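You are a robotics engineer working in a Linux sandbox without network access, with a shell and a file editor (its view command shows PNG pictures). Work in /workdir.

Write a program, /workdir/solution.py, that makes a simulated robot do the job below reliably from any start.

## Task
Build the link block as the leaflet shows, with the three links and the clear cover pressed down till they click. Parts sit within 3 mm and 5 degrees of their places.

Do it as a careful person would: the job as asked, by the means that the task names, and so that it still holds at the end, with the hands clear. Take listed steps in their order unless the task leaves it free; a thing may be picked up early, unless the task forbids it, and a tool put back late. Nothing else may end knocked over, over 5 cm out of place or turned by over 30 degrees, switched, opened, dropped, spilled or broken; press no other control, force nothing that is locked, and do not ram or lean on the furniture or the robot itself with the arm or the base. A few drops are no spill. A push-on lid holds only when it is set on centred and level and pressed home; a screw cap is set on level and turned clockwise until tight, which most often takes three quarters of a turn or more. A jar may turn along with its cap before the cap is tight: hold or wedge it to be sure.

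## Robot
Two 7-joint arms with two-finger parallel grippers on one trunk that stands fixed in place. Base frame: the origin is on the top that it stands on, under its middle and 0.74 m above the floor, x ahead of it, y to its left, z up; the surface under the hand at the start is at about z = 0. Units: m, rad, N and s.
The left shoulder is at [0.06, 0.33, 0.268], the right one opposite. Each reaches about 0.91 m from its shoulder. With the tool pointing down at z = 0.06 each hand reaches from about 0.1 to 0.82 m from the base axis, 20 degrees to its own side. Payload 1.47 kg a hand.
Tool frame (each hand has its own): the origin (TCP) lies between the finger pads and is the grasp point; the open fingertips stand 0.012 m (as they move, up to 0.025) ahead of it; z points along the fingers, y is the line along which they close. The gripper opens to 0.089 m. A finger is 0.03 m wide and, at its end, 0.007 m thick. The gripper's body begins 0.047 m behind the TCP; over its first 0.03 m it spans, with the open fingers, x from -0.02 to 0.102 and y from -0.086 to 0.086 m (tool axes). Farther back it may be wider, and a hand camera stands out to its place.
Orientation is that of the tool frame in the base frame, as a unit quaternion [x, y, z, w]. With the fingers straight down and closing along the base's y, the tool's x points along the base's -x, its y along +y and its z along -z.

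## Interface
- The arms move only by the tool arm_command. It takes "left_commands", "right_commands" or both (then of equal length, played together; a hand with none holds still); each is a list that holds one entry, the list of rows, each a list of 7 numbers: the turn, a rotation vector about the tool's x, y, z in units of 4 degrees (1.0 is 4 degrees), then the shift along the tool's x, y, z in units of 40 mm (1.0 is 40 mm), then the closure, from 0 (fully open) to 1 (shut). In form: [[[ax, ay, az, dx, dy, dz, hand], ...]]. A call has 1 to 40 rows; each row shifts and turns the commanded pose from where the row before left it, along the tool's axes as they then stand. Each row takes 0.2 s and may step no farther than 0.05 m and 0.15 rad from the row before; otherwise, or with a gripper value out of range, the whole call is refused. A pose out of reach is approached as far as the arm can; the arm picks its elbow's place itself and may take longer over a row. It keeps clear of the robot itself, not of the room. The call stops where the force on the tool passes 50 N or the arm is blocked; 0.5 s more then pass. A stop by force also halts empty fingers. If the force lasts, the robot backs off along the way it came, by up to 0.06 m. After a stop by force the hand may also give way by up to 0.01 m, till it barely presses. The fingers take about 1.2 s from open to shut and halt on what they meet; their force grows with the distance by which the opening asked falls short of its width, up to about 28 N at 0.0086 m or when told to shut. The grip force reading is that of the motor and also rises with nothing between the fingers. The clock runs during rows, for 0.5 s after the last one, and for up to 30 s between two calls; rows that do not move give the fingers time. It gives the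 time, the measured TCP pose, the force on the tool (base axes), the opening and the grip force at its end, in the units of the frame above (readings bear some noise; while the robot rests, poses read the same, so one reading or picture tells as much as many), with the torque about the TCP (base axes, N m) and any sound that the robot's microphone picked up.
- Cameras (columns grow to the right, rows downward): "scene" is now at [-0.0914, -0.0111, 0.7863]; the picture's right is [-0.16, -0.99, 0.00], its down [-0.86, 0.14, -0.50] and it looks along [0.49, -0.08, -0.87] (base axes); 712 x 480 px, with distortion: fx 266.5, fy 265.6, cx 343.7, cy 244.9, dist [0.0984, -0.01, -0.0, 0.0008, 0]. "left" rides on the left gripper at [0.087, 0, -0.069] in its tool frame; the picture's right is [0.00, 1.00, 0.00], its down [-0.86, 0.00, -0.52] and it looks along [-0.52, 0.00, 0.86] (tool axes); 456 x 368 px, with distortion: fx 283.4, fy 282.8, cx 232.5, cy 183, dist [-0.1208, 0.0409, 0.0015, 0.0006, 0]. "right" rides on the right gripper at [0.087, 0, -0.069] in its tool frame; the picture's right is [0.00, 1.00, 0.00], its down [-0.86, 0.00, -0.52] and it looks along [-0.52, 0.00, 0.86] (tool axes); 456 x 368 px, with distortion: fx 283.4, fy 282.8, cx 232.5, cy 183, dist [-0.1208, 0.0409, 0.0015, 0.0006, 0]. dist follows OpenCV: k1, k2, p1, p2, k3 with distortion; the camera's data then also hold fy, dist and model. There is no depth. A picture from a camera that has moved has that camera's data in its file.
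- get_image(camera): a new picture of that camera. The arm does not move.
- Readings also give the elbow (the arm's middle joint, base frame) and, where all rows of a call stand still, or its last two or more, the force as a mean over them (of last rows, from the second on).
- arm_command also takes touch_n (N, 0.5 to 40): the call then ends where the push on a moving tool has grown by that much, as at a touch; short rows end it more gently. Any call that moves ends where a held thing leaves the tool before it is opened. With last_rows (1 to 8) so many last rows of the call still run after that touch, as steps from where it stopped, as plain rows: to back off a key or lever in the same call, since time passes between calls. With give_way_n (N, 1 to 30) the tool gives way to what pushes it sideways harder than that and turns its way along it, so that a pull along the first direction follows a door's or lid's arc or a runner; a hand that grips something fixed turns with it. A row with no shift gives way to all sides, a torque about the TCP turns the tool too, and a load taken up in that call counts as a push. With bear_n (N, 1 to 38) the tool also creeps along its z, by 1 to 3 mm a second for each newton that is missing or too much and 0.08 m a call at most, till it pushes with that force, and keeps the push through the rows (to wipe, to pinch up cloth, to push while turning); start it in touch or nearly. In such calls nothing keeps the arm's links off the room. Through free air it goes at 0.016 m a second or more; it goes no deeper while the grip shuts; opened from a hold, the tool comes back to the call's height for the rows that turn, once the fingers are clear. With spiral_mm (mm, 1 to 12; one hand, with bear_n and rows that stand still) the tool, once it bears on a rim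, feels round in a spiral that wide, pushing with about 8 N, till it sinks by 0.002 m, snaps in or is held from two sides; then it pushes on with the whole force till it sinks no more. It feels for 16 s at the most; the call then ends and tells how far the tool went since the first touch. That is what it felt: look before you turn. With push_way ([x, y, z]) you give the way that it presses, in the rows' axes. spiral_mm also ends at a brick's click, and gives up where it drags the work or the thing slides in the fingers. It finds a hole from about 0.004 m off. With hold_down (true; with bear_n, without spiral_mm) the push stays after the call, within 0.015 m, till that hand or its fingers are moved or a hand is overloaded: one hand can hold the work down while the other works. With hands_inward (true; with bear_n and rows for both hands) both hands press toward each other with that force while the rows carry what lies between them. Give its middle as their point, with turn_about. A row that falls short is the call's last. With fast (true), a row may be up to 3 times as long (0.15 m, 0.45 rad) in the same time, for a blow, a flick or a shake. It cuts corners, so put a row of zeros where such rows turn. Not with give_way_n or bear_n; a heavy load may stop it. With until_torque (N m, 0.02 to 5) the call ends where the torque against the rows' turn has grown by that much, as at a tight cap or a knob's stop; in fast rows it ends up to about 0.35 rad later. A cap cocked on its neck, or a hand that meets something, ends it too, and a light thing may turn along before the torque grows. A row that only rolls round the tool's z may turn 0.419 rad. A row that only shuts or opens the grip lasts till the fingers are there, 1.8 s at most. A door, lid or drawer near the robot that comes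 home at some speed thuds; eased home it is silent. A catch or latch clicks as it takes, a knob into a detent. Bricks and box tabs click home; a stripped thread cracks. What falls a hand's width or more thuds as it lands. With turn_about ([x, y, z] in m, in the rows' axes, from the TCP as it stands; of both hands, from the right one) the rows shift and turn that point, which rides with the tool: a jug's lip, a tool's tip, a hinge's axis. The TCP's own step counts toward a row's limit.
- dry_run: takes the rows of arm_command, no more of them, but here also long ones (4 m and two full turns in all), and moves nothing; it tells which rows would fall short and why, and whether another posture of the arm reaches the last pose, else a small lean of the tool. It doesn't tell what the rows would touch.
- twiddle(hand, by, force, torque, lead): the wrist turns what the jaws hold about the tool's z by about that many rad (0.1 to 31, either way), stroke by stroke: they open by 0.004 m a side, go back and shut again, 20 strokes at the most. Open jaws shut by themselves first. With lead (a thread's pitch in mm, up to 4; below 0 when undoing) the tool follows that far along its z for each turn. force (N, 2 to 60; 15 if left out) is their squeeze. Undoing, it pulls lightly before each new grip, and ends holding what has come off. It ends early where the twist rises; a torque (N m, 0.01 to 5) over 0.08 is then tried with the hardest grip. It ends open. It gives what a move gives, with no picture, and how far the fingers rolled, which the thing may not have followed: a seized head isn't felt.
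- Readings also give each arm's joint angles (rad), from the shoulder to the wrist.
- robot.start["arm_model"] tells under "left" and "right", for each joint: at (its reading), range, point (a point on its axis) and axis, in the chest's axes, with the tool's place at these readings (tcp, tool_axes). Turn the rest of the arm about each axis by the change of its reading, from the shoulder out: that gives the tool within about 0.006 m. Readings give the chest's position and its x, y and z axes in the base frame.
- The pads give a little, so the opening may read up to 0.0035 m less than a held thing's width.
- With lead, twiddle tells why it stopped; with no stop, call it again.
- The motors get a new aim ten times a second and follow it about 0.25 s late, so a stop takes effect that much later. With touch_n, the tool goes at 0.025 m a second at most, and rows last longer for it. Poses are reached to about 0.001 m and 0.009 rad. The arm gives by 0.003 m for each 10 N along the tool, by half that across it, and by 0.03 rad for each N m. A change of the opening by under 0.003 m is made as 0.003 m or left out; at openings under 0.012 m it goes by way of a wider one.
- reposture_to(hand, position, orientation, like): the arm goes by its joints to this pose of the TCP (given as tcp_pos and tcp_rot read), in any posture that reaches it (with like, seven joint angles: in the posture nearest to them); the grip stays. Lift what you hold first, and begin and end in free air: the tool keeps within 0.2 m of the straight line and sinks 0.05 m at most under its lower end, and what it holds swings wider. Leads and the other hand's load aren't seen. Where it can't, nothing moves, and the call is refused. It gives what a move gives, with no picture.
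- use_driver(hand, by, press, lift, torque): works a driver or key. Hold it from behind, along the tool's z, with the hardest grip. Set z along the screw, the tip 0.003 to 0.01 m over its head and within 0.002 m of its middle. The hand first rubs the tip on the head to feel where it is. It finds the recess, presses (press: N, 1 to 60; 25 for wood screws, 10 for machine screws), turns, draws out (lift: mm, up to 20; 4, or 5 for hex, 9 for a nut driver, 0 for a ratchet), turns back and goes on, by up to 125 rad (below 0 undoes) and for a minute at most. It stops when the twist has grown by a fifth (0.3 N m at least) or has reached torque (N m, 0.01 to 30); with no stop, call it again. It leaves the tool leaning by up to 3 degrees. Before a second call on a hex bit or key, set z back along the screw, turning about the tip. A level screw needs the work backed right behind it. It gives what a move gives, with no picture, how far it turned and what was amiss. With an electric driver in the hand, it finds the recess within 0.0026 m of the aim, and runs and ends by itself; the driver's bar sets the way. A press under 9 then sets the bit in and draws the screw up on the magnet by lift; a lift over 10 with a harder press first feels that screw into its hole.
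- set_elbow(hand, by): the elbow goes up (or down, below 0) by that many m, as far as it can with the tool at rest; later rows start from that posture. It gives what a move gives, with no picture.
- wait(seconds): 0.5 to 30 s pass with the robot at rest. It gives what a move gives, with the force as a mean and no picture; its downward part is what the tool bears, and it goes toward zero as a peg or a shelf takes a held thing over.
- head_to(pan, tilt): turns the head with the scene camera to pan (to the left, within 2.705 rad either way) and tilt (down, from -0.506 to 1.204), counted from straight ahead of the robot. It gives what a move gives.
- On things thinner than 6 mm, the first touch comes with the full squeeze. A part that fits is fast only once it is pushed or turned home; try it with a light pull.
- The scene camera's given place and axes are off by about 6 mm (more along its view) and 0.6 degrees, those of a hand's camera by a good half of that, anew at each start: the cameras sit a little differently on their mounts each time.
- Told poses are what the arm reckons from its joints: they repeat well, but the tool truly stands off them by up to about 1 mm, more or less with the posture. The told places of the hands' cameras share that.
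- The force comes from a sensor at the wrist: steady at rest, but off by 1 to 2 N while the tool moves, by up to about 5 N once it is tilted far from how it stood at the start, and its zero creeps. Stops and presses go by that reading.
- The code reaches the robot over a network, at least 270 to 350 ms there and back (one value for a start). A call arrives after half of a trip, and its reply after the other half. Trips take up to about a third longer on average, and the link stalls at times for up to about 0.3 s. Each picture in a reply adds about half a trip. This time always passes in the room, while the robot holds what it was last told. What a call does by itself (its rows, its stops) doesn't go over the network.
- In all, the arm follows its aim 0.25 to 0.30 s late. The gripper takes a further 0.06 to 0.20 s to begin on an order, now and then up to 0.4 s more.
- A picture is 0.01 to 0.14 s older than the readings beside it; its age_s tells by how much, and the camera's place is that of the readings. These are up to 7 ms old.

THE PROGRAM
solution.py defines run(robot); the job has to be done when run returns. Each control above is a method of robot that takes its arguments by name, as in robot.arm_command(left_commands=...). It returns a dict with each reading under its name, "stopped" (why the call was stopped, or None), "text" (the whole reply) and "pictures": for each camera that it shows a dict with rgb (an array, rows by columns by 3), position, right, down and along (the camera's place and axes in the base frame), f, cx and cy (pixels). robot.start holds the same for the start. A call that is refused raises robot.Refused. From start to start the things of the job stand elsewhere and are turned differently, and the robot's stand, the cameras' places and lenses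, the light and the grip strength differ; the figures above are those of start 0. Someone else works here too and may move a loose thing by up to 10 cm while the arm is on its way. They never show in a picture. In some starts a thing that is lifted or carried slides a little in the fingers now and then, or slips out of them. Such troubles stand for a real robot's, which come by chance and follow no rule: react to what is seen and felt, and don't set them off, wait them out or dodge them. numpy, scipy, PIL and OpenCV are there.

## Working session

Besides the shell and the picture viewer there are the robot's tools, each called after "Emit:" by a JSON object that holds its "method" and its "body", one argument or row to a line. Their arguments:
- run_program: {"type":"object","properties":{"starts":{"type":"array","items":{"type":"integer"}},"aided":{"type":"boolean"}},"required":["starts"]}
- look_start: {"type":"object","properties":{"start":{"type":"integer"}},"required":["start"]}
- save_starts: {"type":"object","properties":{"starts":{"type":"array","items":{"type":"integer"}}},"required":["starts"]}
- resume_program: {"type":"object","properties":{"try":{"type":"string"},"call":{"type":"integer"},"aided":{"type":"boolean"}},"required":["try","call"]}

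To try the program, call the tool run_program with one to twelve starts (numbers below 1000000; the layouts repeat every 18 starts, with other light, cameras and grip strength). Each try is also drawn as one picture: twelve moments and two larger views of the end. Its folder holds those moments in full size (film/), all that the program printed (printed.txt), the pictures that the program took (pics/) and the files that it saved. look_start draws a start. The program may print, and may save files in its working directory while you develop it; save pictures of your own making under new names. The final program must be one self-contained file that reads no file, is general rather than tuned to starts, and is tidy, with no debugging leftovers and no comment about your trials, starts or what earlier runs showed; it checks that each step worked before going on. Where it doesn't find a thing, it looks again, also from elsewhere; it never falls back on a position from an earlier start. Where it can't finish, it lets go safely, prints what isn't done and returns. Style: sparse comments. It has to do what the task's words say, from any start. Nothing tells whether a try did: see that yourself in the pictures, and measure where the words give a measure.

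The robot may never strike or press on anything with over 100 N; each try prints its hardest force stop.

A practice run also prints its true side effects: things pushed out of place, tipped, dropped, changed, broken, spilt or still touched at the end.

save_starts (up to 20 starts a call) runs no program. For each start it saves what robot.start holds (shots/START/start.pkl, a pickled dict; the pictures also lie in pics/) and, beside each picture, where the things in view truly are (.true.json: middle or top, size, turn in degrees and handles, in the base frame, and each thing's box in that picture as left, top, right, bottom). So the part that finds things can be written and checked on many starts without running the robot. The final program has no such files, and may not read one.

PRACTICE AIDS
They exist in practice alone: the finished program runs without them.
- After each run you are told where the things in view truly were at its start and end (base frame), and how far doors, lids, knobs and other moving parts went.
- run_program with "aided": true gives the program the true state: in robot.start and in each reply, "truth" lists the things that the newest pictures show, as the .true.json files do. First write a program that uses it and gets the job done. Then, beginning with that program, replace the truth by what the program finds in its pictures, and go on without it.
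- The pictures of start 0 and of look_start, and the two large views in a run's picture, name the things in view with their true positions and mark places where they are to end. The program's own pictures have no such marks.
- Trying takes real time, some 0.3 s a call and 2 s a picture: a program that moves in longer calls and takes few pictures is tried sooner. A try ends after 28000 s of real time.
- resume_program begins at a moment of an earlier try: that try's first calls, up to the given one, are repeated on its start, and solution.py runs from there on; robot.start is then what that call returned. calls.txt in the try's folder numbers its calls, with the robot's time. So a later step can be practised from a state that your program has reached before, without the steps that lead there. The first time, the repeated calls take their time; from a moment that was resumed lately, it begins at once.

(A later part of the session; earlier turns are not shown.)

```bash
cd /workdir; cat dev/p5_job.py
```

```text
# ---------------------------------------------------------------- grips

class Grip:
    """The tool's pose in a part's frame: the fingers come along way, close along across, and reach to the point."""

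    def __init__(self, point, way, across, width, lean, offset, cost, room, narrow=False):
        frame = shift(*np.array(point) * MM)
        frame[:3, :3] = np.array([np.cross(across, way), across, way]).T
        corner = 0.015 if lean < 0 else -0.015
        self.width, self.opening = width * MM, (width + room) * MM
        self.pose = (frame @ shift(corner * (1 - abs(lean) / 45) + offset * MM) @ turn("y", lean)
                     @ shift(-corner, 0, -fingertip(self.width)))
        self.tag = f"{'TSB'[int(way[2]) + 1]}{width:.0f}{'+' if sum(across) > 0 else '-'}" + (f"/{lean}" if lean else "") + (f"o{offset}" if offset else "") + (f"n{np.round(point).astype(int).tolist()}" if narrow else "") + "r" * (room == 9)  # DEV
        self.narrow = narrow
        self.from_top = way[2] < 0 and abs(lean) < 40 and not narrow
        self.cost = cost + abs(lean) / 25 + abs(offset) / 12 + 4 * (not self.from_top)


def grips(points, way, across, width, leans=(0, -15, 15, -30, 30), offsets=(0,), cost=0.0, room=16):
    """Grips with the camera on either side; those from the side also come from the opposite one."""
    mirrors = [(1, 1, 1)] + [(-1, -1, 1)] * bool(points[0] or points[1] or not way[2])
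    return [Grip(np.multiply(points, mirror), way * mirror, side * across, width, lean, offset, cost, room)
            for mirror in mirrors for side in (1, -1) for lean in leans for offset in offsets]


@functools.cache
def narrow_grips(kind):
    """Shallow grips from all sides, for a part that has fallen between other things."""
    found = []
    choices = (X, -X, Y, -Y, Z, -Z), range(0, 360, 15), range(-36, 37, 4), (8, 14)
    for across, angle, offset, depth in itertools.product(*choices):
        way = apply(spin(across * math.radians(angle)), np.roll(across, 1))
        axes = np.array([np.cross(across, way), across, way])
        points = (kind.points - kind.middle) @ axes.T / MM
        points = points[abs(points[:, 0] - offset) < 16.5]
        if kind is COVER or not len(points):
            continue
        tip = points[:, 2].min() + depth
        half = points[points[:, 2] < tip + 1.5, 1].max()
        touched = points[(abs(points[:, 0] - offset) < 13) & (points[:, 2] < tip - 2) & (points[:, 1] > half - 0.3)]
        span = np.linalg.norm(np.ptp(touched, axis=0)) if len(touched) else 0
        if span > 5:
            lever = np.linalg.norm(touched.mean(0)[::2])
            found.append(Grip(kind.middle / MM + (offset, 0, tip) @ axes, way, across, 2 * half, 0, 0,
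                              1 + lever / span + 8 / depth, 8, narrow=True))
    return found


X, Y, Z = np.eye(3)
GRIPS = {
    TERMINAL: (grips((0, 0, 34), -Z, Y, 16.4, (0, -15, 15), (0, -7, 7))
               + grips((0, 0, 37.5), -Z, X, 12, (0, -15, 15), (0, -7, 7), 0.5)
               + grips((0, 0, 28), -Z, Y, 16.4, (-30, 30, -38, 38), (0, -6, 6, -12, 12))
               + grips((0, 0, 28), -Z, X, 14.1, (-30, 30, -38, 38), (0, -6, 6, -12, 12), 0.5)
               + grips((5, 0, 9), X, Y, 14) + grips((0, 5, 9), Y, X, 14)
               + grips((0, 0, 18), Z, X, 14) + grips((0, 0, 18), Z, Y, 14)),
    LINK: (grips((0, 0, 20), -Z, X, 14) + grips((5, 0, 10), X, Y, 62)
           + grips((5, 0, 37), X, Y, 44, cost=1) + grips((0, 0, 14), Z, X, 3)),
    BARRIER: (grips((0, 0, 64), -Z, X, 4) + grips((0, 0, 64), -Z, X, 4, cost=1.5, room=9)
              + grips((1.8, 0, 30), X, Y, 68)),
    COVER: (grips((0, 0, 92), -Z, X, 27.2, (0,)) + grips((0, 0, 92), -Z, Y, 27.2, (0,))
            + grips((0, 0, 88), -Z, X, 27.2, (-45, 45, -55, 55)) + grips((0, 0, 88), -Z, Y, 27.2, (-45, 45, -55, 55))
            + grips((82, 0, 26), Z, X, 2.5, (-45, 45, -35, 35, -55, 55), cost=2))}

# The leaflet's parts in its order, placed in the base's frame; the label is on the -y side.
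STEPS = ([Thing(TERMINAL, flat(x * MM, y * MM, 0.012, 90)) for x, y in HOLES]
         + [Thing(LINK, shift(x * MM, 0, 0.048)) for x in (-52, 0, 52)]
         + [Thing(BARRIER, shift(x * MM, 0, 0.012)) for x in (-26, 26)] + [Thing(COVER, shift(0, 0, 0.0085))])
RIM = {TERMINAL: 0.016, LINK: 0.014, BARRIER: 0.016, COVER: 0.0195}
CLICKING = LINK, COVER
STATIONS = ((0.26, 0.05, 0.33, 0, -12), (0.28, 0.3, 0.33, 0, -12), (0.3, 0.42, 0.3, -90, -10),
            (0.32, 0.05, 0.33, 180, -10), (0.32, 0.3, 0.33, 180, -10))
STANDOFF = 0.06


def on_table(point):
    return 0.1 < point[0] < 0.55 and abs(point[1]) < 0.55


def cheapest(options, extra):
    """The (cost, item) that costs least once the slowly computed extra is added."""
    best = math.inf, None
    for cost, item in sorted(options, key=lambda option: option[0]):
        if cost >= best[0]:
            break
        best = min(best, (cost + extra(*item), item), key=lambda option: option[0])
    return best


def tightness(arm, poses, width, blocks):
    """A cost for how narrowly the hand passes along the poses; infinite if it does not."""
    if poses[0][2, 2] > -0.4:
        return math.inf
    spheres = carried([poses[0], *polyline(poses, step=0.015)], hand_spheres(width))
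    rooms = clearance(spheres, blocks)
    if rooms[0] < 0.0085 or rooms.min() < 0.0005 or arm.trunk_room(spheres).min() < 0:
        return math.inf
    return max(0.0, 1.5 - clearance(spheres, blocks, -1.0).min() / 0.005)


def path_cost(arm, poses, width, blocks):
    cost = tightness(arm, poses, width, blocks)
    return cost if cost == math.inf else cost + arm.effort(poses, blocks, width)


@functools.cache
def partners(kind, grip):
    """The grips from the top with which the other hand can take over a part so held."""
    if kind is COVER or grip.narrow:
        return []
    hand = np.vstack([carried([grip.pose], hand_spheres(grip.width + extra))[0] for extra in (0, 0.012)])

    def room(other):
        return sphere_gap(carried([other.pose, backed(other.pose, 0.03)], hand_spheres(other.opening)), hand).min()

    return [other for other in GRIPS[kind] if other.from_top and other.cost < 1 and room(other) > 0.004]


def meetings(giver, relative, place):
    """Poses of the giver's tool at the place, with costs, such that the other tool comes from its own side."""
    along = unit(Z - relative[:3, 2])
    up = -(Z + relative[:3, 2])
    up = unit(up if np.linalg.norm(up) > 0.1 else np.cross(Y, along))
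    frame = np.eye(4)
    frame[:3, :3] = np.array([along, np.cross(up, along), up]).T
    return [(abs(yaw) / 60 + abs(roll) / 90, flat(*place, yaw - 90 * giver.side) @ turn("x", roll) @ inverse(frame))
            for yaw in (0, -30, 30, -60, 60) for roll in (0, -30, 30, -60, 60, -90, 90)]


def pinched(grip, part, tool, kind):
    """The part's pose in the tool's frame once the pads have centred it and laid it flat between them."""
    error = inverse(grip.pose) @ inverse(part) @ tool
    twist = rotvec(error) * (1 if kind is COVER else Y)
    return inverse(grip.pose @ shift(*error[:3, 3] * (1, 0, 1)) @ spin(twist))


# ---------------------------------------------------------------- the job

class Job:
    def __init__(self, robot):
        self.arms = left, right = Arm(robot, "left"), Arm(robot, "right")
        left.other, right.other = right, left
        self.pillars = [Thing(PILLAR, shift(*arm.foot)) for arm in self.arms]
        self.furniture, self.loose, self.fitted, self.mirages = [], [], [], []
        self.base = None
        self.calibrated, self.stale, self.disturbed = False, True, False
        self.surveys = 0
        self.tries = collections.Counter()

    @property
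    def todo(self):
        return [step for step in STEPS if step not in self.fitted]

    def things(self, but=None):
        fitted = [Thing(step.kind, self.base.pose @ step.pose) for step in self.fitted]
        things = [*self.pillars, *self.furniture, self.base, *fitted, *self.loose]
        return [thing for thing in things if thing and thing is not but]

    def blocks(self, but=None):
        if not self.base:
            return np.array([box((450, 800), (-450, 300), (0, 270)).planes, box((0, 800), 800, (0, 130)).planes])
        return np.array([block for thing in self.things(but) if thing.kind is not PILLAR for block in thing.blocks])

    def holder(self):
        return next((arm for arm in self.arms if arm.held), None)

    # Getting about

    def visit(self, arm, poses):
        """Goes to the first of the poses that can be reached; tells whether there was one."""
        blocks = np.array([*self.blocks(), *(thing.block for thing in arm.other.load())])
        for pose in poses:
            try:
                arm.travel(pose, blocks)
                return True
            except NoWay:
                pass
        return False

    def park(self, arm):
        if np.linalg.norm(arm.pose[:3, 3] - arm.parking) > 0.03:
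            yaws = heading(-arm.pose[:3, 0]), 0, arm.side * 90, 180
            self.visit(arm, [pointing_down(arm.parking, yaw) for yaw in yaws])

    def withdraw(self, arm):
        """Takes the hand straight up, or else straight back, until it and its load are clear of everything."""
        blocks = self.blocks()
        for way, distance in itertools.product((raised, backed), (0, 0.025, 0.05, 0.08, 0.12)):
            poses = line(arm.aim, way(arm.aim, distance))
            trace = arm.trace(arm.joints, poses)
            if trace is not None and arm.passable(trace[-1], blocks):
                if distance:
                    arm.follow(poses)
                return

    def look_around(self, arm, point, height, first_yaw=0.0):
        """Up to three pictures from over the point, with the camera on different sides."""
        self.park(arm.other)
        views = []
        way = 90 if math.cos(math.radians(first_yaw + 90)) > 0 else -90
        outward = shift(*0.06 * unit(point[:2] - arm.foot))
        for index in range(4):
            pose = pointing_down((*point[:2], height), first_yaw + way * index) @ shift(-0.01 if index % 2 else 0.02)
            poses = pose, raised(pose, 0.05), outward @ pose, shift(-0.05, 0, 0.03) @ pose
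            if len(views) < 3 and self.visit(arm, poses):
                views.append(arm.look())
        return views

    # Seeing

    def survey(self):
        """Looks over the whole table with both hands and finds everything that is not yet fitted."""
        views = []
        dx, dy, dyaw = ((0, 0, 0), (-0.02, 0.06, 35), (0.01, -0.06, -35))[self.surveys % 3]
        self.surveys += 1
        for arm in self.arms:
            self.park(arm.other)
            for x, y, z, yaw, lean in STATIONS:
                y += dy + 0.1 * (arm.side < 0 and y > 0.1)
                if self.visit(arm, [pointing_down((x + dx, arm.side * y, z), arm.side * (yaw + dyaw), lean)]):
                    views.append(arm.look())
        if len(views) < 3:
            raise Trouble("the hands cannot get to look at the table")
        self.find_base(views)
        settled = [part.middle for part in self.loose if not part.doubtful]
        self.loose = []
        wanted, hunches = self.todo[0].kind, []
        seats = [self.base.pose @ step.pose for step in self.todo if step.kind is wanted]
        for kind in RESTS:
            if self.missing(kind) > 0:
                known = [thing for thing in self.things() if thing.kind is not COVER]
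                clear, faint = find(kind, views, known, self.missing(kind), seats if kind is wanted else ())
                self.loose += sorted(clear, key=self.letdowns)[:self.missing(kind)]
                if kind is wanted and self.missing(kind) > 0:
                    area = self.base.middle[:2] - 0.1, self.base.middle[:2] + 0.1
                    faint[1:1] = [Thing(kind, pose) for _, pose in tumbled(kind, views, self.things(), 1, area)]
                    hunches = sorted(faint, key=self.letdowns)[:3]
        for part in self.loose:
            moved = not any(np.linalg.norm(part.middle - middle) < 0.006 for middle in settled)
            part.doubtful = part.kind is COVER or part.pose[2, 2] < 0.98 or self.surveys > 1 and moved
        note('survey', [(t.kind.name[0] + '?' * bool(t.doubtful), round(t.score, 2), (t.middle * 1000).round().tolist(), round(angle_between(t.pose[:3, 2], UP))) for t in self.loose])  # DEV
        while self.missing(wanted) > 0 and hunches:
            self.loose.append(hunches.pop(0))
            self.examine(self.nearest(self.loose[-1]), self.loose[-1])
        self.stale, self.disturbed = False, bool(self.fitted)

    def missing(self, kind):
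        """How many parts of the kind are neither fitted, nor held, nor known to lie about."""
        known = self.loose + [arm.held for arm in self.arms if arm.held]
        return sum(step.kind is kind for step in self.todo) - sum(part.kind is kind for part in known)

    def letdowns(self, part):
        return sum(np.linalg.norm(part.middle - middle) < 0.03 for middle in self.mirages)

    def nearest(self, part):
        return min(self.arms, key=lambda arm: np.linalg.norm(part.middle[:2] - arm.foot))

    def examine(self, arm, part):
        """Finds from close by how the part lies; forgets it if it is not there."""
        height = part.middle[2] + 0.14
        views = part.views[arm] = self.look_around(arm, part.middle, height)
        if len(views) < 3:
            views = views + self.look_around(arm.other, part.middle, height)
        DUMP(part, views, self)  # DEV
        score, pose = identify(part, views, self.things(part)) if len(views) > 1 else (SURE[part.kind], part.pose)
        note('  examined', part.kind.name, len(views), round(score, 2), pose is not None and (delta(part.pose, pose), (apply(pose, part.kind.middle) * 1000).round().tolist(), pose[2, :3].round(2).tolist()))  # DEV
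        if score < SURE[part.kind]:
            self.loose.remove(part)
            self.mirages.append(part.middle)
            self.stale = True
        else:
            part.pose = pose

    def find_base(self, views):
        leaflet = find_large(LEAFLET, views, self.pillars, 1)
        boards = find_large(BOARD, views, self.pillars + leaflet, 2)
        starts = [pose for _, pose in guesses(BASE, views, self.pillars + leaflet, 4)]
        if not leaflet or not starts:
            raise Trouble("the leaflet or the base is not to be seen")
        self.furniture = leaflet + boards
        if not self.calibrated:
            self.base = Thing(BASE, starts[0])
            self.calibrate(views)
        last = self.base.pose
        starts = [pose if pose[:3, 0] @ last[:3, 0] > 0 else pose @ turn("z", 180) for pose in starts]
        self.base.pose = self.fit_base([last, *starts], views, self.pillars + leaflet)
        refine(boards, views, (5, 5, 0, 0, 0, 2), (6, 3, 2, 1.5), self.things())

    def fit_base(self, starts, views, others):
        score, pose = best_fit(assembly(self.fitted), starts, views, (4, 4, 0, 0, 0, 2), others,
< truncated lines 293-580 >
...  giver.check_hold()
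                (part,) = giver.load()
                tool = part.pose @ grip.pose
                taker.set_width(grip.opening)
                taker.travel(backed(tool, STANDOFF), blocks, [tool])
            except NoWay:
                self.park(taker)
                continue
            slid = [shift(*way * slide) @ part.pose for way in (-UP, giver.pose[:3, 2]) for slide in (0.004, 0.008)]
            pose = best_fit(kind, [part.pose, *slid], [taker.look(), giver.look()], (1.5, 1.5, 1.5, 1, 1, 1), ())[1]
            note('  offered', delta(part.pose, pose, tool))  # DEV
            self.close_on(taker, Thing(kind, pose), grip)
            self.let_go(giver, 0.012)
            giver.move(backed(giver.aim, STANDOFF))
            return True
        return False

    def resting_way(self, arm, held, grip):
        """The cost of setting the part on a free spot, upright if it can be, and the tool's pose there."""
        kind, blocks = held.kind, self.blocks()
        spots = [(*board.pose[:2, 3], 0.018) for board in self.furniture if board.kind is BOARD and kind is COVER]
        spots += [(x, y, 0.0) for x in np.arange(0.22, 0.46, 0.055) for y in np.arange(-0.35, 0.41, 0.05)]
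        tilts = [turn("x", 0), turn("x", 90), turn("x", -90)] if kind is COVER else [
            turn("x", 0), turn("y", 90), turn("y", -90), turn("x", 90), turn("x", -90), turn("x", 180)]
        for rank, tilt in enumerate(tilts):
            rest = resting(kind, tilt)
            if (rest @ inverse(held.pose))[2, 2] > (-0.45 if arm.held else -0.55):
                continue
            options = []
            for spot, yaw in itertools.product(spots, range(0, 360, 45)):
                pose = flat(*spot, yaw) @ rest
                room = clearance(carried([raised(pose, 0.016)], kind.filling), blocks, -1.0)[0]
                if room > 0.0135:
                    tool = pose @ inverse(held.pose)
                    cost = (3 * abs(spot[1] - 0.6 * arm.foot[1]) + 3 * abs(spot[0] - 0.32)
                            + (not spot[2] if kind is COVER else 30 * max(0.0, 0.05 - room)))
                    options.append((cost, ([raised(tool, 0.04), tool, backed(tool, STANDOFF)],)))
            cost, choice = cheapest(options, lambda path: path_cost(arm, path, grip.opening, blocks))
            if choice:
                return cost + 3 * bool(rank), choice[0][1]
        return math.inf, None

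    def check_swing(self, arm):
        """Measures how far the cover has swung about its knob between the fingers."""
        knob = apply(arm.held.pose, KNOB.middle)
        starts = [turned(arm.pose, knob, turn("y", angle)) @ arm.held.pose for angle in range(-48, 49, 4)]
        score, pose = best_fit(COVER, starts, [arm.look()], (1, 1, 1, 1.5, 1.5, 1.5), (), support)
        note('  swing', delta(arm.pose @ arm.held.pose, pose, arm.pose), round(score, 2))  # DEV
        if score > 0.4:
            arm.held.pose = inverse(arm.pose) @ pose

    def set_down(self, arm):
        self.park(arm.other)
        swings = arm.held.kind is COVER and arm.grip.width > 0.02
        for _ in range(1 + swings):
            if swings:
                self.check_swing(arm)
            tool = self.resting_way(arm, arm.held, arm.grip)[1]
            if tool is None:
                raise Trouble(f"there is no free spot for the {arm.held.kind.name}")
            note('set down', arm.name, tool[:3, 3] * 1000, tool[:3, 2].round(2).tolist())  # DEV
            arm.travel(raised(tool, 0.04), self.blocks(), [tool, backed(tool, STANDOFF)])
            arm.check_hold()
        self.tries[arm, arm.grip] += 0.5
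        arm.feel(5, raised(tool, -0.006))
        arm.check_hold()
        note('  touch %.1f' % (1000 * (arm.pose[2, 3] - tool[2, 3])))  # DEV
        if arm.held.kind is COVER and arm.pose[2, 3] > tool[2, 3] + 0.004:
            arm.press(6)
            note('  press %.1f' % (1000 * (arm.pose[2, 3] - tool[2, 3])))  # DEV
        self.loose.append(Thing(arm.held.kind, tool @ arm.held.pose))
        self.let_go(arm, 0.016)
        arm.feel(3, tool)
        arm.move(backed(arm.aim, STANDOFF))

    def clicked(self):
        return any("snap" in arm.heard for arm in self.arms)

    def feel_for_slot(self, arm):
        """Tilts the barrier on the rim, slides its low corner across till it drops into the slot and then along
        till the other corner follows; tells whether it sank."""
        across, along = self.base.pose[:3, :2].T * (-1) ** arm.misses
        start = (arm.pose @ arm.held.pose)[:3, 3] - BARRIER.high[1] * along
        corner = apply(inverse(arm.pose), start)

        def tilted(degrees):
            return turned(arm.aim, corner, spin(across @ arm.aim[:3, :3] * math.radians(degrees)))

        def slide(way, steps, depth):
            for step in steps:
                note('   corner', (apply(arm.pose, corner) - start) @ np.array([across, along, UP]).T * 1000, arm.force @ np.array([across, along, UP]).T, '%.3f' % (arm.torque @ across))  # DEV
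                if apply(arm.pose, corner)[2] < start[2] - depth:
                    return True
                arm.press(4, 3, line(arm.aim, shift(*1.2 * MM * step * way) @ arm.aim, 0.6 * MM))
            return False

        arm.press(4, 3, polyline([arm.aim, tilted(5), shift(*0.005 * along) @ tilted(5)], step=MM, degrees=1))
        if not (slide(across, [1] * 2 + [-1] * 5 + [1] * 7 + [-1] * 4, 0.0015) and slide(-along, [1] * 12, 0.009)):
            return False
        arm.press(4, 2, line(arm.aim, tilted(-5), degrees=1))
        note('   level', (apply(arm.pose, corner) - start) @ np.array([across, along, UP]).T * 1000, arm.force @ np.array([across, along, UP]).T, '%.3f' % (arm.torque @ across))  # DEV
        return True

    def feel_for_click(self, arm, above, push):
        """Presses the link down at other places along its forks, first the way that it pushes back."""
        along = self.base.pose[:3, 1] * math.copysign(MM, arm.force @ self.base.pose[:3, 1])
        for offset in (3.2, -3.2, 6.4, -6.4, 0):
            if not self.clicked():
                arm.move(raised(arm.pose, 0.004))
                arm.feel(10, shift(*offset * along) @ above)
                arm.press(push, 8)
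                arm.check_hold()
                note('  again', offset, delta(above, arm.pose, self.base.pose), arm.force, arm.heard)  # DEV

    def insert(self, arm, seat):
        """Brings the held part to its seat, presses it home and lets go; tells whether it went in."""
        kind = arm.held.kind
        rim, hover, push = RIM[kind], self.hover(seat), 22 if kind in CLICKING else 14

        def height():
            return (arm.pose @ arm.held.pose)[2, 3] - seat[2, 3]

        def tool(over):
            return raised(self.base.pose @ seat @ inverse(arm.held.pose), over)

        def on_rim():
            return height() > rim - 0.005 and not self.clicked()

        arm.misses += 1
        self.park(arm.other)
        arm.travel(tool(hover), self.blocks(), [tool(0)])
        if DROP(kind, seat): arm.move(raised(shift(*DROP.rng.normal(0, DROP.sigma, 2)) @ arm.aim, 0.01) @ spin(DROP.rng.normal(0, 0.15, 3))); arm.set_width(0.05); arm.width = 0; note('DROPPED')  # DEV
        if kind is LINK and CFG.get('link_err'): arm.held.pose = arm.held.pose @ shift(y=CFG['link_err'].pop(0) * MM)  # DEV
        arm.check_hold()
        self.check_base(arm.look())
        if kind in (LINK, BARRIER) and arm.misses > 1:
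            self.check_load(arm)
            self.park(arm.other)
        arm.move(tool(hover - 0.004))
        if not arm.feel(6, tool(rim + 0.006)):
            note('  above', delta(tool(rim + 0.006), arm.pose))  # DEV
            arm.feel(10, tool(rim + 0.003), tool(-0.004))
        arm.check_hold()
        note('  touch %.1f' % (1000 * height()), delta(tool(0), arm.pose), arm.force)  # DEV
        blocked = height() > rim + 0.012 or kind is BARRIER and on_rim() and not self.feel_for_slot(arm)
        if not blocked and (kind in CLICKING or height() > 0.002):
            arm.press(push)
            note('  press %.1f' % (1000 * height()), arm.force, arm.heard)  # DEV
            if on_rim() and kind is not BARRIER:
                arm.press(10, 1, spiral_mm=4)
                note('  spiral %.1f' % (1000 * height()), delta(tool(0), arm.pose))  # DEV
                arm.press(push)
                note('  press %.1f' % (1000 * height()), arm.force, arm.heard)  # DEV
        if on_rim():
            arm.move(raised(arm.pose, hover - height()))
            return False
        if kind is LINK:
            self.feel_for_click(arm, tool(height() + 0.004), push)
        self.let_go(arm, 0.016 if kind is COVER else 0.008)
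        above = raised(arm.pose, 0.05)
        arm.move(above, above @ shift(y=math.copysign(0.025, arm.side * above[1, 1])))
        return True

    def press_home(self, arm, kind, seat):
        """Presses on the part's top with the fingertips until it clicks."""
        self.check_base(arm.look())
        part = Thing(kind, self.base.pose @ seat)
        tools = [part.pose @ grip.pose for grip in grips((0, 0, kind.high[2] / MM), -Z, X, 0, (0,))]
        tool = min(tools, key=lambda pose: gap(arm.pose, pose)[1])
        arm.set_width(0.0)
        arm.travel(raised(tool, 0.02), np.array([*self.blocks(), part.block]), [tool])
        if arm.feel(8, raised(tool, -0.006)):
            note('  fingertips', delta(tool, arm.pose))  # DEV
            for newtons in (26, 36):
                if not self.clicked():
                    arm.press(newtons, 8)
                    note('  press', delta(tool, arm.pose), arm.force, arm.heard)  # DEV
        arm.move(raised(arm.pose, 0.05))
        if not self.clicked():
            raise Trouble(f"the {kind.name} did not click")

    def get_at(self, parts, seat):
        """Takes the next step toward holding one of the parts; tells whether there was one."""
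        choice = self.choose(parts, seat)[1]
        for part in [] if choice else parts:
            if not part.views:
                self.examine(self.nearest(part), part)
                return True
            choice = self.choose([part], seat, narrow_grips)[1]
            if choice:
                break
            way = self.drag_way(part, seat)
            if way:
                self.drag(*way)
                return True
        if choice:
            self.take(*choice)
        return bool(choice)

    def fetch(self, step):
        """Goes for what lies on the base, else for a part for the step, else for what lies in the way to one."""
        wanted = [part for part in self.loose if part.kind is step.kind]
        for parts in (self.strays(), wanted, *([other] for other in self.neighbours(wanted))):
            if self.get_at(parts, step.pose if all(part.kind is step.kind for part in parts) else None):
                return
        raise Trouble(f"no {step.kind.name} is seen that can be taken")

    def advance(self, step):
        """Does the next thing toward filling the step's seat; tells whether it is filled."""
        arm, kind, seat = self.holder(), step.kind, step.pose
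        if not arm:
            filled = self.adopt(step)
            if not filled and not self.stale:
                self.fetch(step)
            return filled
        wanted = arm.held.kind is kind and arm.misses < 3
        place = self.seat_way(arm, arm.grip, seat)[1] if wanted else None
        if place is None:
            if not (wanted and self.hand_over(arm, seat)):
                self.set_down(arm)
            return False
        if not self.insert(arm, place):
            return False
        if kind not in CLICKING:
            view = arm.look()
            self.check_base(view)
            return self.check_seated(step, [view])
        if not self.clicked():
            self.press_home(arm, kind, seat)
        return True

    def recover(self):
        for arm in self.arms:
            arm.aim = arm.pose
            with contextlib.suppress(Trouble):
                if arm.held:
                    arm.set_width(0.0)
                    arm.check_hold()
            with contextlib.suppress(Trouble):
                self.withdraw(arm)
        for arm in self.arms:
            with contextlib.suppress(Trouble):
                self.park(arm)
                posture = np.append(arm.parked[:6], arm.joints[6])
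                if (not arm.held and abs(posture - arm.joints).max() > 0.1
                        and arm.swing_ok(arm.joints, posture, self.blocks())):
                    arm.repose(posture)

    def tick_off(self, step):
        """Counts the step as done; parts that only stand in their seats are inspected before others cover them."""
        self.fitted.append(step)
        self.disturbed |= step.kind not in CLICKING and self.todo[0].kind in CLICKING
        for arm in self.arms:
            arm.heard = ""

    def build(self):
        """Fills the seats in their order, whatever state things are in."""
        rounds, troubles = collections.Counter(), collections.Counter()
        while self.todo and rounds[self.todo[0]] < 100 and troubles[self.todo[0]] < 14:
            step = self.todo[0]
            rounds[step] += 1
            try:
                if self.stale:
                    self.survey()
                elif self.disturbed and (self.holder() or not self.strays()):
                    self.inspect()
                elif self.advance(step):
                    self.tick_off(step)
            except Exception as trouble:
                print(f"{step.kind.name}: {trouble}")
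                note('TROUBLE', trouble, '' if isinstance(trouble, Trouble) else __import__('traceback').format_exc())  # DEV
                self.recover()
                troubles[step] += 1
                self.stale |= troubles[step] % 3 == 0 or not isinstance(trouble, NoWay)
                if step.kind in CLICKING and self.clicked() and not self.holder():
                    self.tick_off(step)

    def put_away(self, arm):
        """Leaves what the hand still holds on a free spot, or else on whatever is under it."""
        with contextlib.suppress(Trouble):
            self.set_down(arm)
        if arm.held:
            arm.feel(5, raised(arm.pose, -arm.pose[2, 3]))
            self.let_go(arm, 0.016)
            arm.move(backed(arm.aim, STANDOFF))

    def run(self):
        for arm in self.arms:
            with contextlib.suppress(Trouble):
                arm.move(raised(arm.aim, max(0.01, 0.33 - arm.aim[2, 3])))
        self.fitted = STEPS[:CFG.get('fitted', 0)]  # DEV
        self.build()
        for arm in self.arms:
            with contextlib.suppress(Trouble):
                if arm.held:
                    self.put_away(arm)
                self.park(arm)
        missing = [step.kind.name for step in self.todo]
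        print("Not fitted: " + ", ".join(missing) if missing else "The link block is built.")


def run(robot):
    robot = Logged(robot)  # DEV
    Job(robot).run()
```

```bash
cd /workdir; cat dev/exp5.py; sed -n 290,440p dev/p5_job.py; ls runs | tail -5
```

```text
def run(robot):
    j = Job(Logged(robot))
    for arm in j.arms: arm.move(raised(arm.aim, max(0.01, 0.33 - arm.aim[2, 3])))
    STEPS[:] = STEPS[9:]
    j.survey(); step = STEPS[0]
    errors = [(0, 3, 0, 0), (2.2, 0, 0, 0), (1.5, 3, 0, 0), (-1.8, -3, 0, 0), (1.5, 2.5, 0, 1.2), (-1.5, 2, 2, 0), (2.8, -4, -2, -0.8), (0, -6, 0, 0)]
    if HOOK(3016): errors = [tuple(-np.array(e)) for e in errors]
    for ex, ey, ax, az in errors:
        try:
            for _ in range(6):
                if j.stale: j.survey()
                if j.holder(): break
                j.fetch(step)
            arm = j.holder(); note('ERROR', ex, ey, ax, az)
            place = j.seat_way(arm, arm.grip, step.pose)[1]
            err = shift(ex * MM, ey * MM) @ turn('x', ax) @ turn('z', az)
            arm.held.pose = arm.held.pose @ err
            ok = j.insert(arm, place); note('RESULT', ok)
            if not ok:
                arm.held.pose = arm.held.pose @ inverse(err); note('AGAIN', j.insert(arm, place))
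            v = arm.look(); j.check_base(v); note('SEATED', j.check_seated(step, [v]))
            j.loose.append(Thing(BARRIER, j.base.pose @ step.pose, False))
        except Trouble as e:
            note('TROUBLE', e); j.recover(); j.stale = True

    def fit_base(self, starts, views, others):
        score, pose = best_fit(assembly(self.fitted), starts, views, (4, 4, 0, 0, 0, 2), others,
                               lambda *fit: support(*fit, both_ways=True))
        note('  base', delta(self.base.pose, pose), round(score, 2))  # DEV
        if score < 0.38:
            raise Trouble("the base does not show clearly")
        return pose

    def calibrate(self, views):
        """Finds from the base how each hand's camera sits on its mount, and which side bears the label."""
        close = []
        things = [self.base] + [thing for thing in self.furniture if thing.kind is BOARD]
        others = [thing for thing in self.things() if thing not in things]
        freedom = dict(spread=(10, 10, 0, 0, 0, 3), others=others, lens=(4, 4, 8, 0.5, 0.5, 0.5))
        for arm in self.arms[::-1]:
            arm.camera_fix = np.eye(4)
            own = [view for view in views if view.arm is arm]
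            if len(own) < 2:
                raise Trouble(f"the {arm.name} hand cannot get to look at the table")
            refine(things, own, reaches=(10, 6, 3), **freedom)
            near = self.look_around(arm, self.base.middle, 0.13, heading(self.base.pose[:3, 1]))
            refine(things, own + near, reaches=(6, 3, 2, 1.5), **freedom)
            note('calibrated', arm.name, fixstr(arm.camera_fix), len(near), near and support(self.base, near))  # DEV
            if len(near) < 2 or support(self.base, near) < 0.5:
                raise Trouble("the base does not show clearly")
            close += near
        contrast = label_contrast(self.base, close + views)
        note('label', contrast)  # DEV
        if contrast < 0:
            self.base.pose = self.base.pose @ turn("z", 180)
        self.calibrated = True

    def check_base(self, *views):
        """Measures the base anew from close by; its row of like parts is also tried one step on."""
        last = self.base.pose
        starts = around(last, 0.006) + [last @ shift(x) for x in (-0.052, 0.052)]
        loads = [load for arm in self.arms for load in arm.load()] if len(views) < 2 else []
        pose = self.fit_base(starts, views, self.pillars + self.loose + loads)
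        if gap(last, pose)[0] > 0.012:
            raise Trouble("the base is not where it was")
        self.base.pose = pose

    def check_load(self, arm):
        """Lets the other hand see from the side how the part that hangs over the base has slid between the fingers."""
        (part,), toward = arm.load(), heading(self.base.middle[:2] - arm.other.foot)
        options = []
        for side, skew, lean in itertools.product((0, 180), (0, -20, 20, -40, 40), (25, 5)):
            yaw = heading(arm.pose[:3, 1]) + side + skew
            pose = pointing_down((0, 0, 0), yaw, lean)
            pose = shift(*part.middle - 0.03 * UP - apply(pose @ CAMERA_MOUNT, 0.27 * Z)) @ pose
            options.append((abs(skew) + 0.2 * abs(wrap(yaw - toward)) - lean, pose))
        options.sort(key=lambda option: option[0])
        if not self.visit(arm.other, [pose for _, pose in options]):
            return
        view, own = arm.other.look(), self.base.pose
        self.check_base(view)
        tool = self.base.pose @ inverse(own) @ arm.pose
        self.base.pose = own
        starts = [raised(turned(tool, 0.018 * Z, turn("y", angle)) @ arm.held.pose, -slide)
                  for angle in range(-24, 25, 6) for slide in (0, 0.006)]
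        score, pose = best_fit(part.kind, starts, [view], (6, 0.2, 6, 0, 10, 0), self.things(), axes=tool[:3, :3])
        note('  load', delta(tool @ arm.held.pose, pose, tool), round(score, 2), round(wrap(heading(view.pose[:3, 2]) - heading(arm.pose[:3, 1]), 180)))  # DEV
        if score > SURE[part.kind]:
            arm.held.pose = inverse(tool) @ pose

    def check_part(self, part, views):
        spread = (3, 3, 2, 2, 2, 4) if len(views) > 2 else (3, 3, 0, 0, 0, 8)
        score, pose = best_fit(part.kind, around(part.pose, 0.004), views, spread, self.things(part))
        note('  part', delta(part.pose, pose), round(score, 2))  # DEV
        if score < 0.9 * SURE[part.kind]:
            raise Trouble(f"the {part.kind.name} is not where it was")
        part.pose = pose

    def in_seat(self, part, seat):
        error = inverse(self.base.pose @ seat) @ part.pose
        return (np.linalg.norm(apply(error, part.kind.middle) - part.kind.middle) < 0.003
                and angle_between(error[:3, 2], UP) < 6 and abs(wrap(heading(error[:3, 0]), 180)) < 10)

    def adopt(self, step):
        """Tells whether a loose part proves to sit in the step's seat; it then no longer counts as loose."""
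        for part in self.loose[:]:
            if part.kind is step.kind and part.kind not in CLICKING and self.in_seat(part, step.pose):
                if not part.views:
                    self.examine(self.nearest(part), part)
                if part in self.loose and self.in_seat(part, step.pose):
                    self.loose.remove(part)
                    return True
        return False

    def check_seated(self, step, views):
        """Tells whether the step's part shows in its seat; if not, it counts as loose and gets a closer look."""
        kind, seat = step.kind, self.base.pose @ step.pose
        starts = [raised(seat, height) for height in (0, 0.005, 0.01)] + variants(kind, seat) * (len(views) > 1)
        score, pose = best_fit(kind, starts, views, (0.3, 0.3, 2, 0, 0, 4 * (kind is TERMINAL)), self.things())
        note('  seated', delta(starts[0], pose, self.base.pose), round(score, 2))  # DEV
        if score > SURE[kind] and self.in_seat(Thing(kind, pose), step.pose):
            return True
        self.loose.append(Thing(kind, seat))
        self.examine(views[0].arm, self.loose[-1])
        return self.adopt(step)

    def inspect(self):
        """Looks at the base from close by and takes back each step whose unclamped part has left its seat."""
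        arm = self.holder() or self.nearest(self.base)
        views = self.look_around(arm, self.base.middle, 0.15, heading(self.base.pose[:3, 1]))
        if len(views) < 2:
            views = self.look_around(arm.other, self.base.middle, 0.15, heading(self.base.pose[:3, 1]))
        self.disturbed = False
        if len(views) < 2:
            raise NoWay("the hands cannot get to look at the base")
        note('inspect', len(views))  # DEV
        self.check_base(*views)
        clamped = [step.pose[0, 3] for step in self.fitted if step.kind is LINK]
        for step in [step for step in self.fitted if step.pose[0, 3] not in clamped]:
            self.fitted.remove(step)
            if self.check_seated(step, views):
                self.fitted.append(step)

    def off_base(self, point):
        """How far the point lies beside the base; below 0 if it is over it."""
        return (abs(apply(inverse(self.base.pose), point)[:2]) - BASE.high[:2]).max()

    def strays(self):
        """The loose parts that lie on the base."""
        return [part for part in self.loose if self.off_base(part.middle) < 0]

    # Choosing

    def seat_way(self, arm, grip, seat):
        """The cost of bringing a part so gripped to its seat, and the better way round to do it."""
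        if not grip.from_top:
            return math.inf, None
        blocks, options = self.blocks(), []
        for angle in (0, 180):
            place = seat @ turn("z", angle)
            tool = self.base.pose @ place @ grip.pose
            path = [raised(tool, self.hover(place)), tool]
            twist = 0.002 * gap(arm.pose, tool)[1]
            options.append((twist + tightness(arm, path, grip.width + 0.003, blocks), (path, place)))
        cost, choice = cheapest(options, lambda path, place: arm.effort(path, blocks, grip.width))
        return cost, choice and choice[1]

    def hover(self, seat):
        """How far over its seat a part hangs clear of all that is fitted."""
        tops = [step.pose[2, 3] + step.kind.high[2] for step in self.fitted]
        return max([0.05, *tops]) + SAG + 0.015 - seat[2, 3]

    def onward_cost(self, arm, grip, kind, seat):
        """What it takes to get a part so gripped toward the seat; with no seat, to set it down."""
        if seat is not None and grip.from_top:
030_start2031
030_start2032
030_start2033
038_start3013
038_start3016
```

```bash
cd /workdir; sed -n 440,582p dev/p5_job.py
```

```text
        if seat is not None and grip.from_top:
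            return min(4.0, self.seat_way(arm, grip, seat)[0])
        if seat is not None and partners(kind, grip):
            return 0.0
        return 1.0 + self.resting_way(arm, Thing(kind, inverse(grip.pose)), grip)[0]

    def choose(self, parts, seat, grips_for=GRIPS.get):
        """The cost and the (arm, part, grip) that serve best for the seat."""
        options = []
        for part in parts:
            blocks = self.blocks(part)
            for arm, grip in itertools.product(self.arms, grips_for(part.kind)):
                tool = part.pose @ grip.pose
                cost = (grip.cost + tightness(arm, [backed(tool, STANDOFF), tool], grip.opening, blocks)
                        + 2 * self.tries[arm, grip] + 8 * max(0.0, -arm.side * tool[1, 3] - 0.03)
                        + 0.5 * np.linalg.norm(tool[:2, 3] - arm.foot))
                options.append((cost, (arm, part, grip)))
        onward_cost = functools.cache(lambda arm, grip, kind: self.onward_cost(arm, grip, kind, seat))

        def extra(arm, part, grip):
            tool = part.pose @ grip.pose
            cost = arm.effort([backed(tool, STANDOFF), tool, raised(tool, 0.045)], self.blocks(part), grip.opening)
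            return cost if cost == math.inf else cost + onward_cost(arm, grip, part.kind)

        return cheapest(options, extra)

    def drag_way(self, part, seat):
        """The arm and the tool's path that draw the part, with the fingertips on it, to where it can be taken."""
        blocks, start = self.blocks(part), part.pose
        core = apply(start, (0, 0, 0.027) if part.kind is LINK else part.kind.middle)
        outer = max(apply(start, part.kind.corners), key=lambda point: math.dist(point[:2], self.nearest(part).foot))
        faces, tools = part.block[part.block[:, 2] > 0.05], []
        for arm, share, yaw, lean in itertools.product(self.arms, (0, 0.7), range(0, 360, 45), (0, -20, 20, -35, 35)):
            spot = core + share * (outer - core)
            top = spot + UP * (-(faces[:, :3] @ spot + faces[:, 3]) / faces[:, 2]).min()
            tool = pointing_down(top, yaw, lean) @ shift(-0.015 * np.sign(lean), 0, -fingertip(0))
            tools.append((abs(lean) / 25 + 5 * share + 2 * self.tries[arm, yaw], arm, yaw, tool))
        options = []
        for distance, bearing in itertools.product((0.04, 0.07, 0.11), range(0, 360, 30)):
            way = distance * turn("z", bearing)[:3, 0]
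            course = [raised(shift(*way * t) @ start, 0.004) for t in np.linspace(0, 1, 12)]
            rooms = clearance(carried(course, part.kind.filling), blocks, -1.0)
            if rooms.min() > max(-0.008, min(0.0, rooms[0]) - MM) and on_table(core + way):
                part.pose = shift(*way) @ start
                fallen = toppled(part.kind, part.pose)
                if part.kind is not COVER and clearance(carried([fallen], part.kind.filling), blocks, -1.0)[0] > 0:
                    part.pose = fallen
                cost = self.choose([part], seat)[0] + 15 * distance + 0.5 * self.tries[bearing]
                part.pose = start
                options += [(cost + extra, (arm, [raised(tool, 0.045), tool, shift(*way) @ tool], yaw, bearing))
                            for extra, arm, yaw, tool in tools]
        return cheapest(options, lambda arm, path, *_: path_cost(arm, path, 0.0, blocks))[1]

    def neighbours(self, parts):
        """The other loose parts that may be in the fingers' way to these, the nearest first."""
        def room(other):
            return min((clearance(carried([part.pose], part.kind.filling), np.array([other.block]), -1.0)[0]
                        for part in parts), default=math.inf)
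        return sorted((other for other in self.loose if other not in parts and room(other) < 0.05), key=room)

    # Handling

    def take(self, arm, part, grip):
        """Picks the part up, or first looks at it closely if it is in doubt."""
        if part.doubtful and arm not in part.views:
            return self.examine(arm, part)
        note('take', part.kind.name, arm.name, grip.tag, (part.middle * 1000).round())  # DEV
        self.park(arm.other)
        self.tries[arm, grip] += 1
        tool = part.pose @ grip.pose
        arm.set_width(grip.opening)
        arm.travel(backed(tool, STANDOFF), self.blocks(), [tool, raised(tool, 0.045)])
        part.doubtful = True
        self.check_part(part, part.views.get(arm, []) + [arm.look()])
        self.disturbed |= bool(self.fitted) and self.off_base(part.middle) < 0.01
        self.close_on(arm, part, grip)
        self.loose.remove(part)
        arm.move(raised(arm.aim, 0.045))
        self.withdraw(arm)
        arm.check_hold()
        self.tries[arm, grip] -= 1

    def drag(self, arm, path, yaw, bearing):
        above, tool, end = path
        self.tries.update([(arm, yaw), bearing])
        note('drag', arm.name, tool[:3, 3] * 1000, end[:3, 3] * 1000, tool[:3, 2].round(2).tolist())  # DEV
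        self.park(arm.other)
        arm.set_width(0.0)
        arm.travel(above, self.blocks(), [tool, end])
        self.stale = True
        if arm.feel(4, raised(tool, -0.008)):
            arm.press(4, 0, line(arm.aim, end @ inverse(tool) @ arm.aim, 0.004))
        arm.move(raised(arm.pose, 0.04))

    def close_on(self, arm, part, grip):
        tool = part.pose @ grip.pose
        arm.move(backed(tool, 0.035))
        if arm.feel(7, tool):
            arm.move(backed(arm.aim, 0.04))
            raise Trouble(f"a finger met something beside the {part.kind.name}")
        arm.set_width(0.0)
        note('  grip', 'w %.1f' % (arm.width * 1000), delta(tool, arm.pose, tool), arm.force)  # DEV
        if not -0.0018 < arm.width - grip.width < 0.0022:
            arm.set_width(grip.opening)
            arm.move(backed(arm.aim, 0.04))
            raise Trouble(f"the fingers did not close right on the {part.kind.name}")
        arm.held, arm.grip, arm.misses = Thing(part.kind, pinched(grip, part.pose, arm.pose, part.kind)), grip, 0

    def let_go(self, arm, room):
        arm.held = None
        arm.set_width(min(arm.grip.width + room, FULL_WIDTH))

    def hand_over(self, giver, seat):
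        """Passes the part to the other hand, which takes it from its top; tells whether there was a way."""
        taker, kind = giver.other, giver.held.kind
        giver.misses += 1
        blocks, options = self.blocks(), []
        for grip in partners(kind, giver.grip):
            cost = grip.cost + self.seat_way(taker, grip, seat)[0]
            for x, y, z in itertools.product((0.36, 0.3), (-0.15, 0, 0.15), (0.14, 0.2, 0.3)):
                place = 8 * (0.36 - x) + 2 * abs(y) + 6 * z + 2 * ramp(self.off_base((x, y, z)), 0.08, 0)
                options += [(cost + place + extra, (grip, meeting))
                            for extra, meeting in meetings(giver, giver.held.pose @ grip.pose, (x, y, z))]

        def effort(grip, meeting):
            tool = meeting @ giver.held.pose @ grip.pose
            hands = (giver, meeting, giver.width), (taker, tool, grip.opening)
            if min(clearance(carried([pose], hand_spheres(width)), blocks)[0] for _, pose, width in hands) < 0.03:
                return math.inf
            return sum(arm.effort([pose, backed(pose, STANDOFF)], blocks, width, False) for arm, pose, width in hands)

        for _ in range(6):
            cost, choice = cheapest(options, effort)
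            if not choice:
                break
            options = [option for option in options if option[1] is not choice]
            grip, meeting = choice
            note('meeting', 'cost %.2f' % cost, 'grip', grip.tag, meeting[:3, 3] * 1000, meeting[:3, 2].round(2).tolist())  # DEV
            try:
                giver.travel(meeting, blocks, [backed(meeting, STANDOFF)])
                giver.check_hold()
                (part,) = giver.load()
                tool = part.pose @ grip.pose
```

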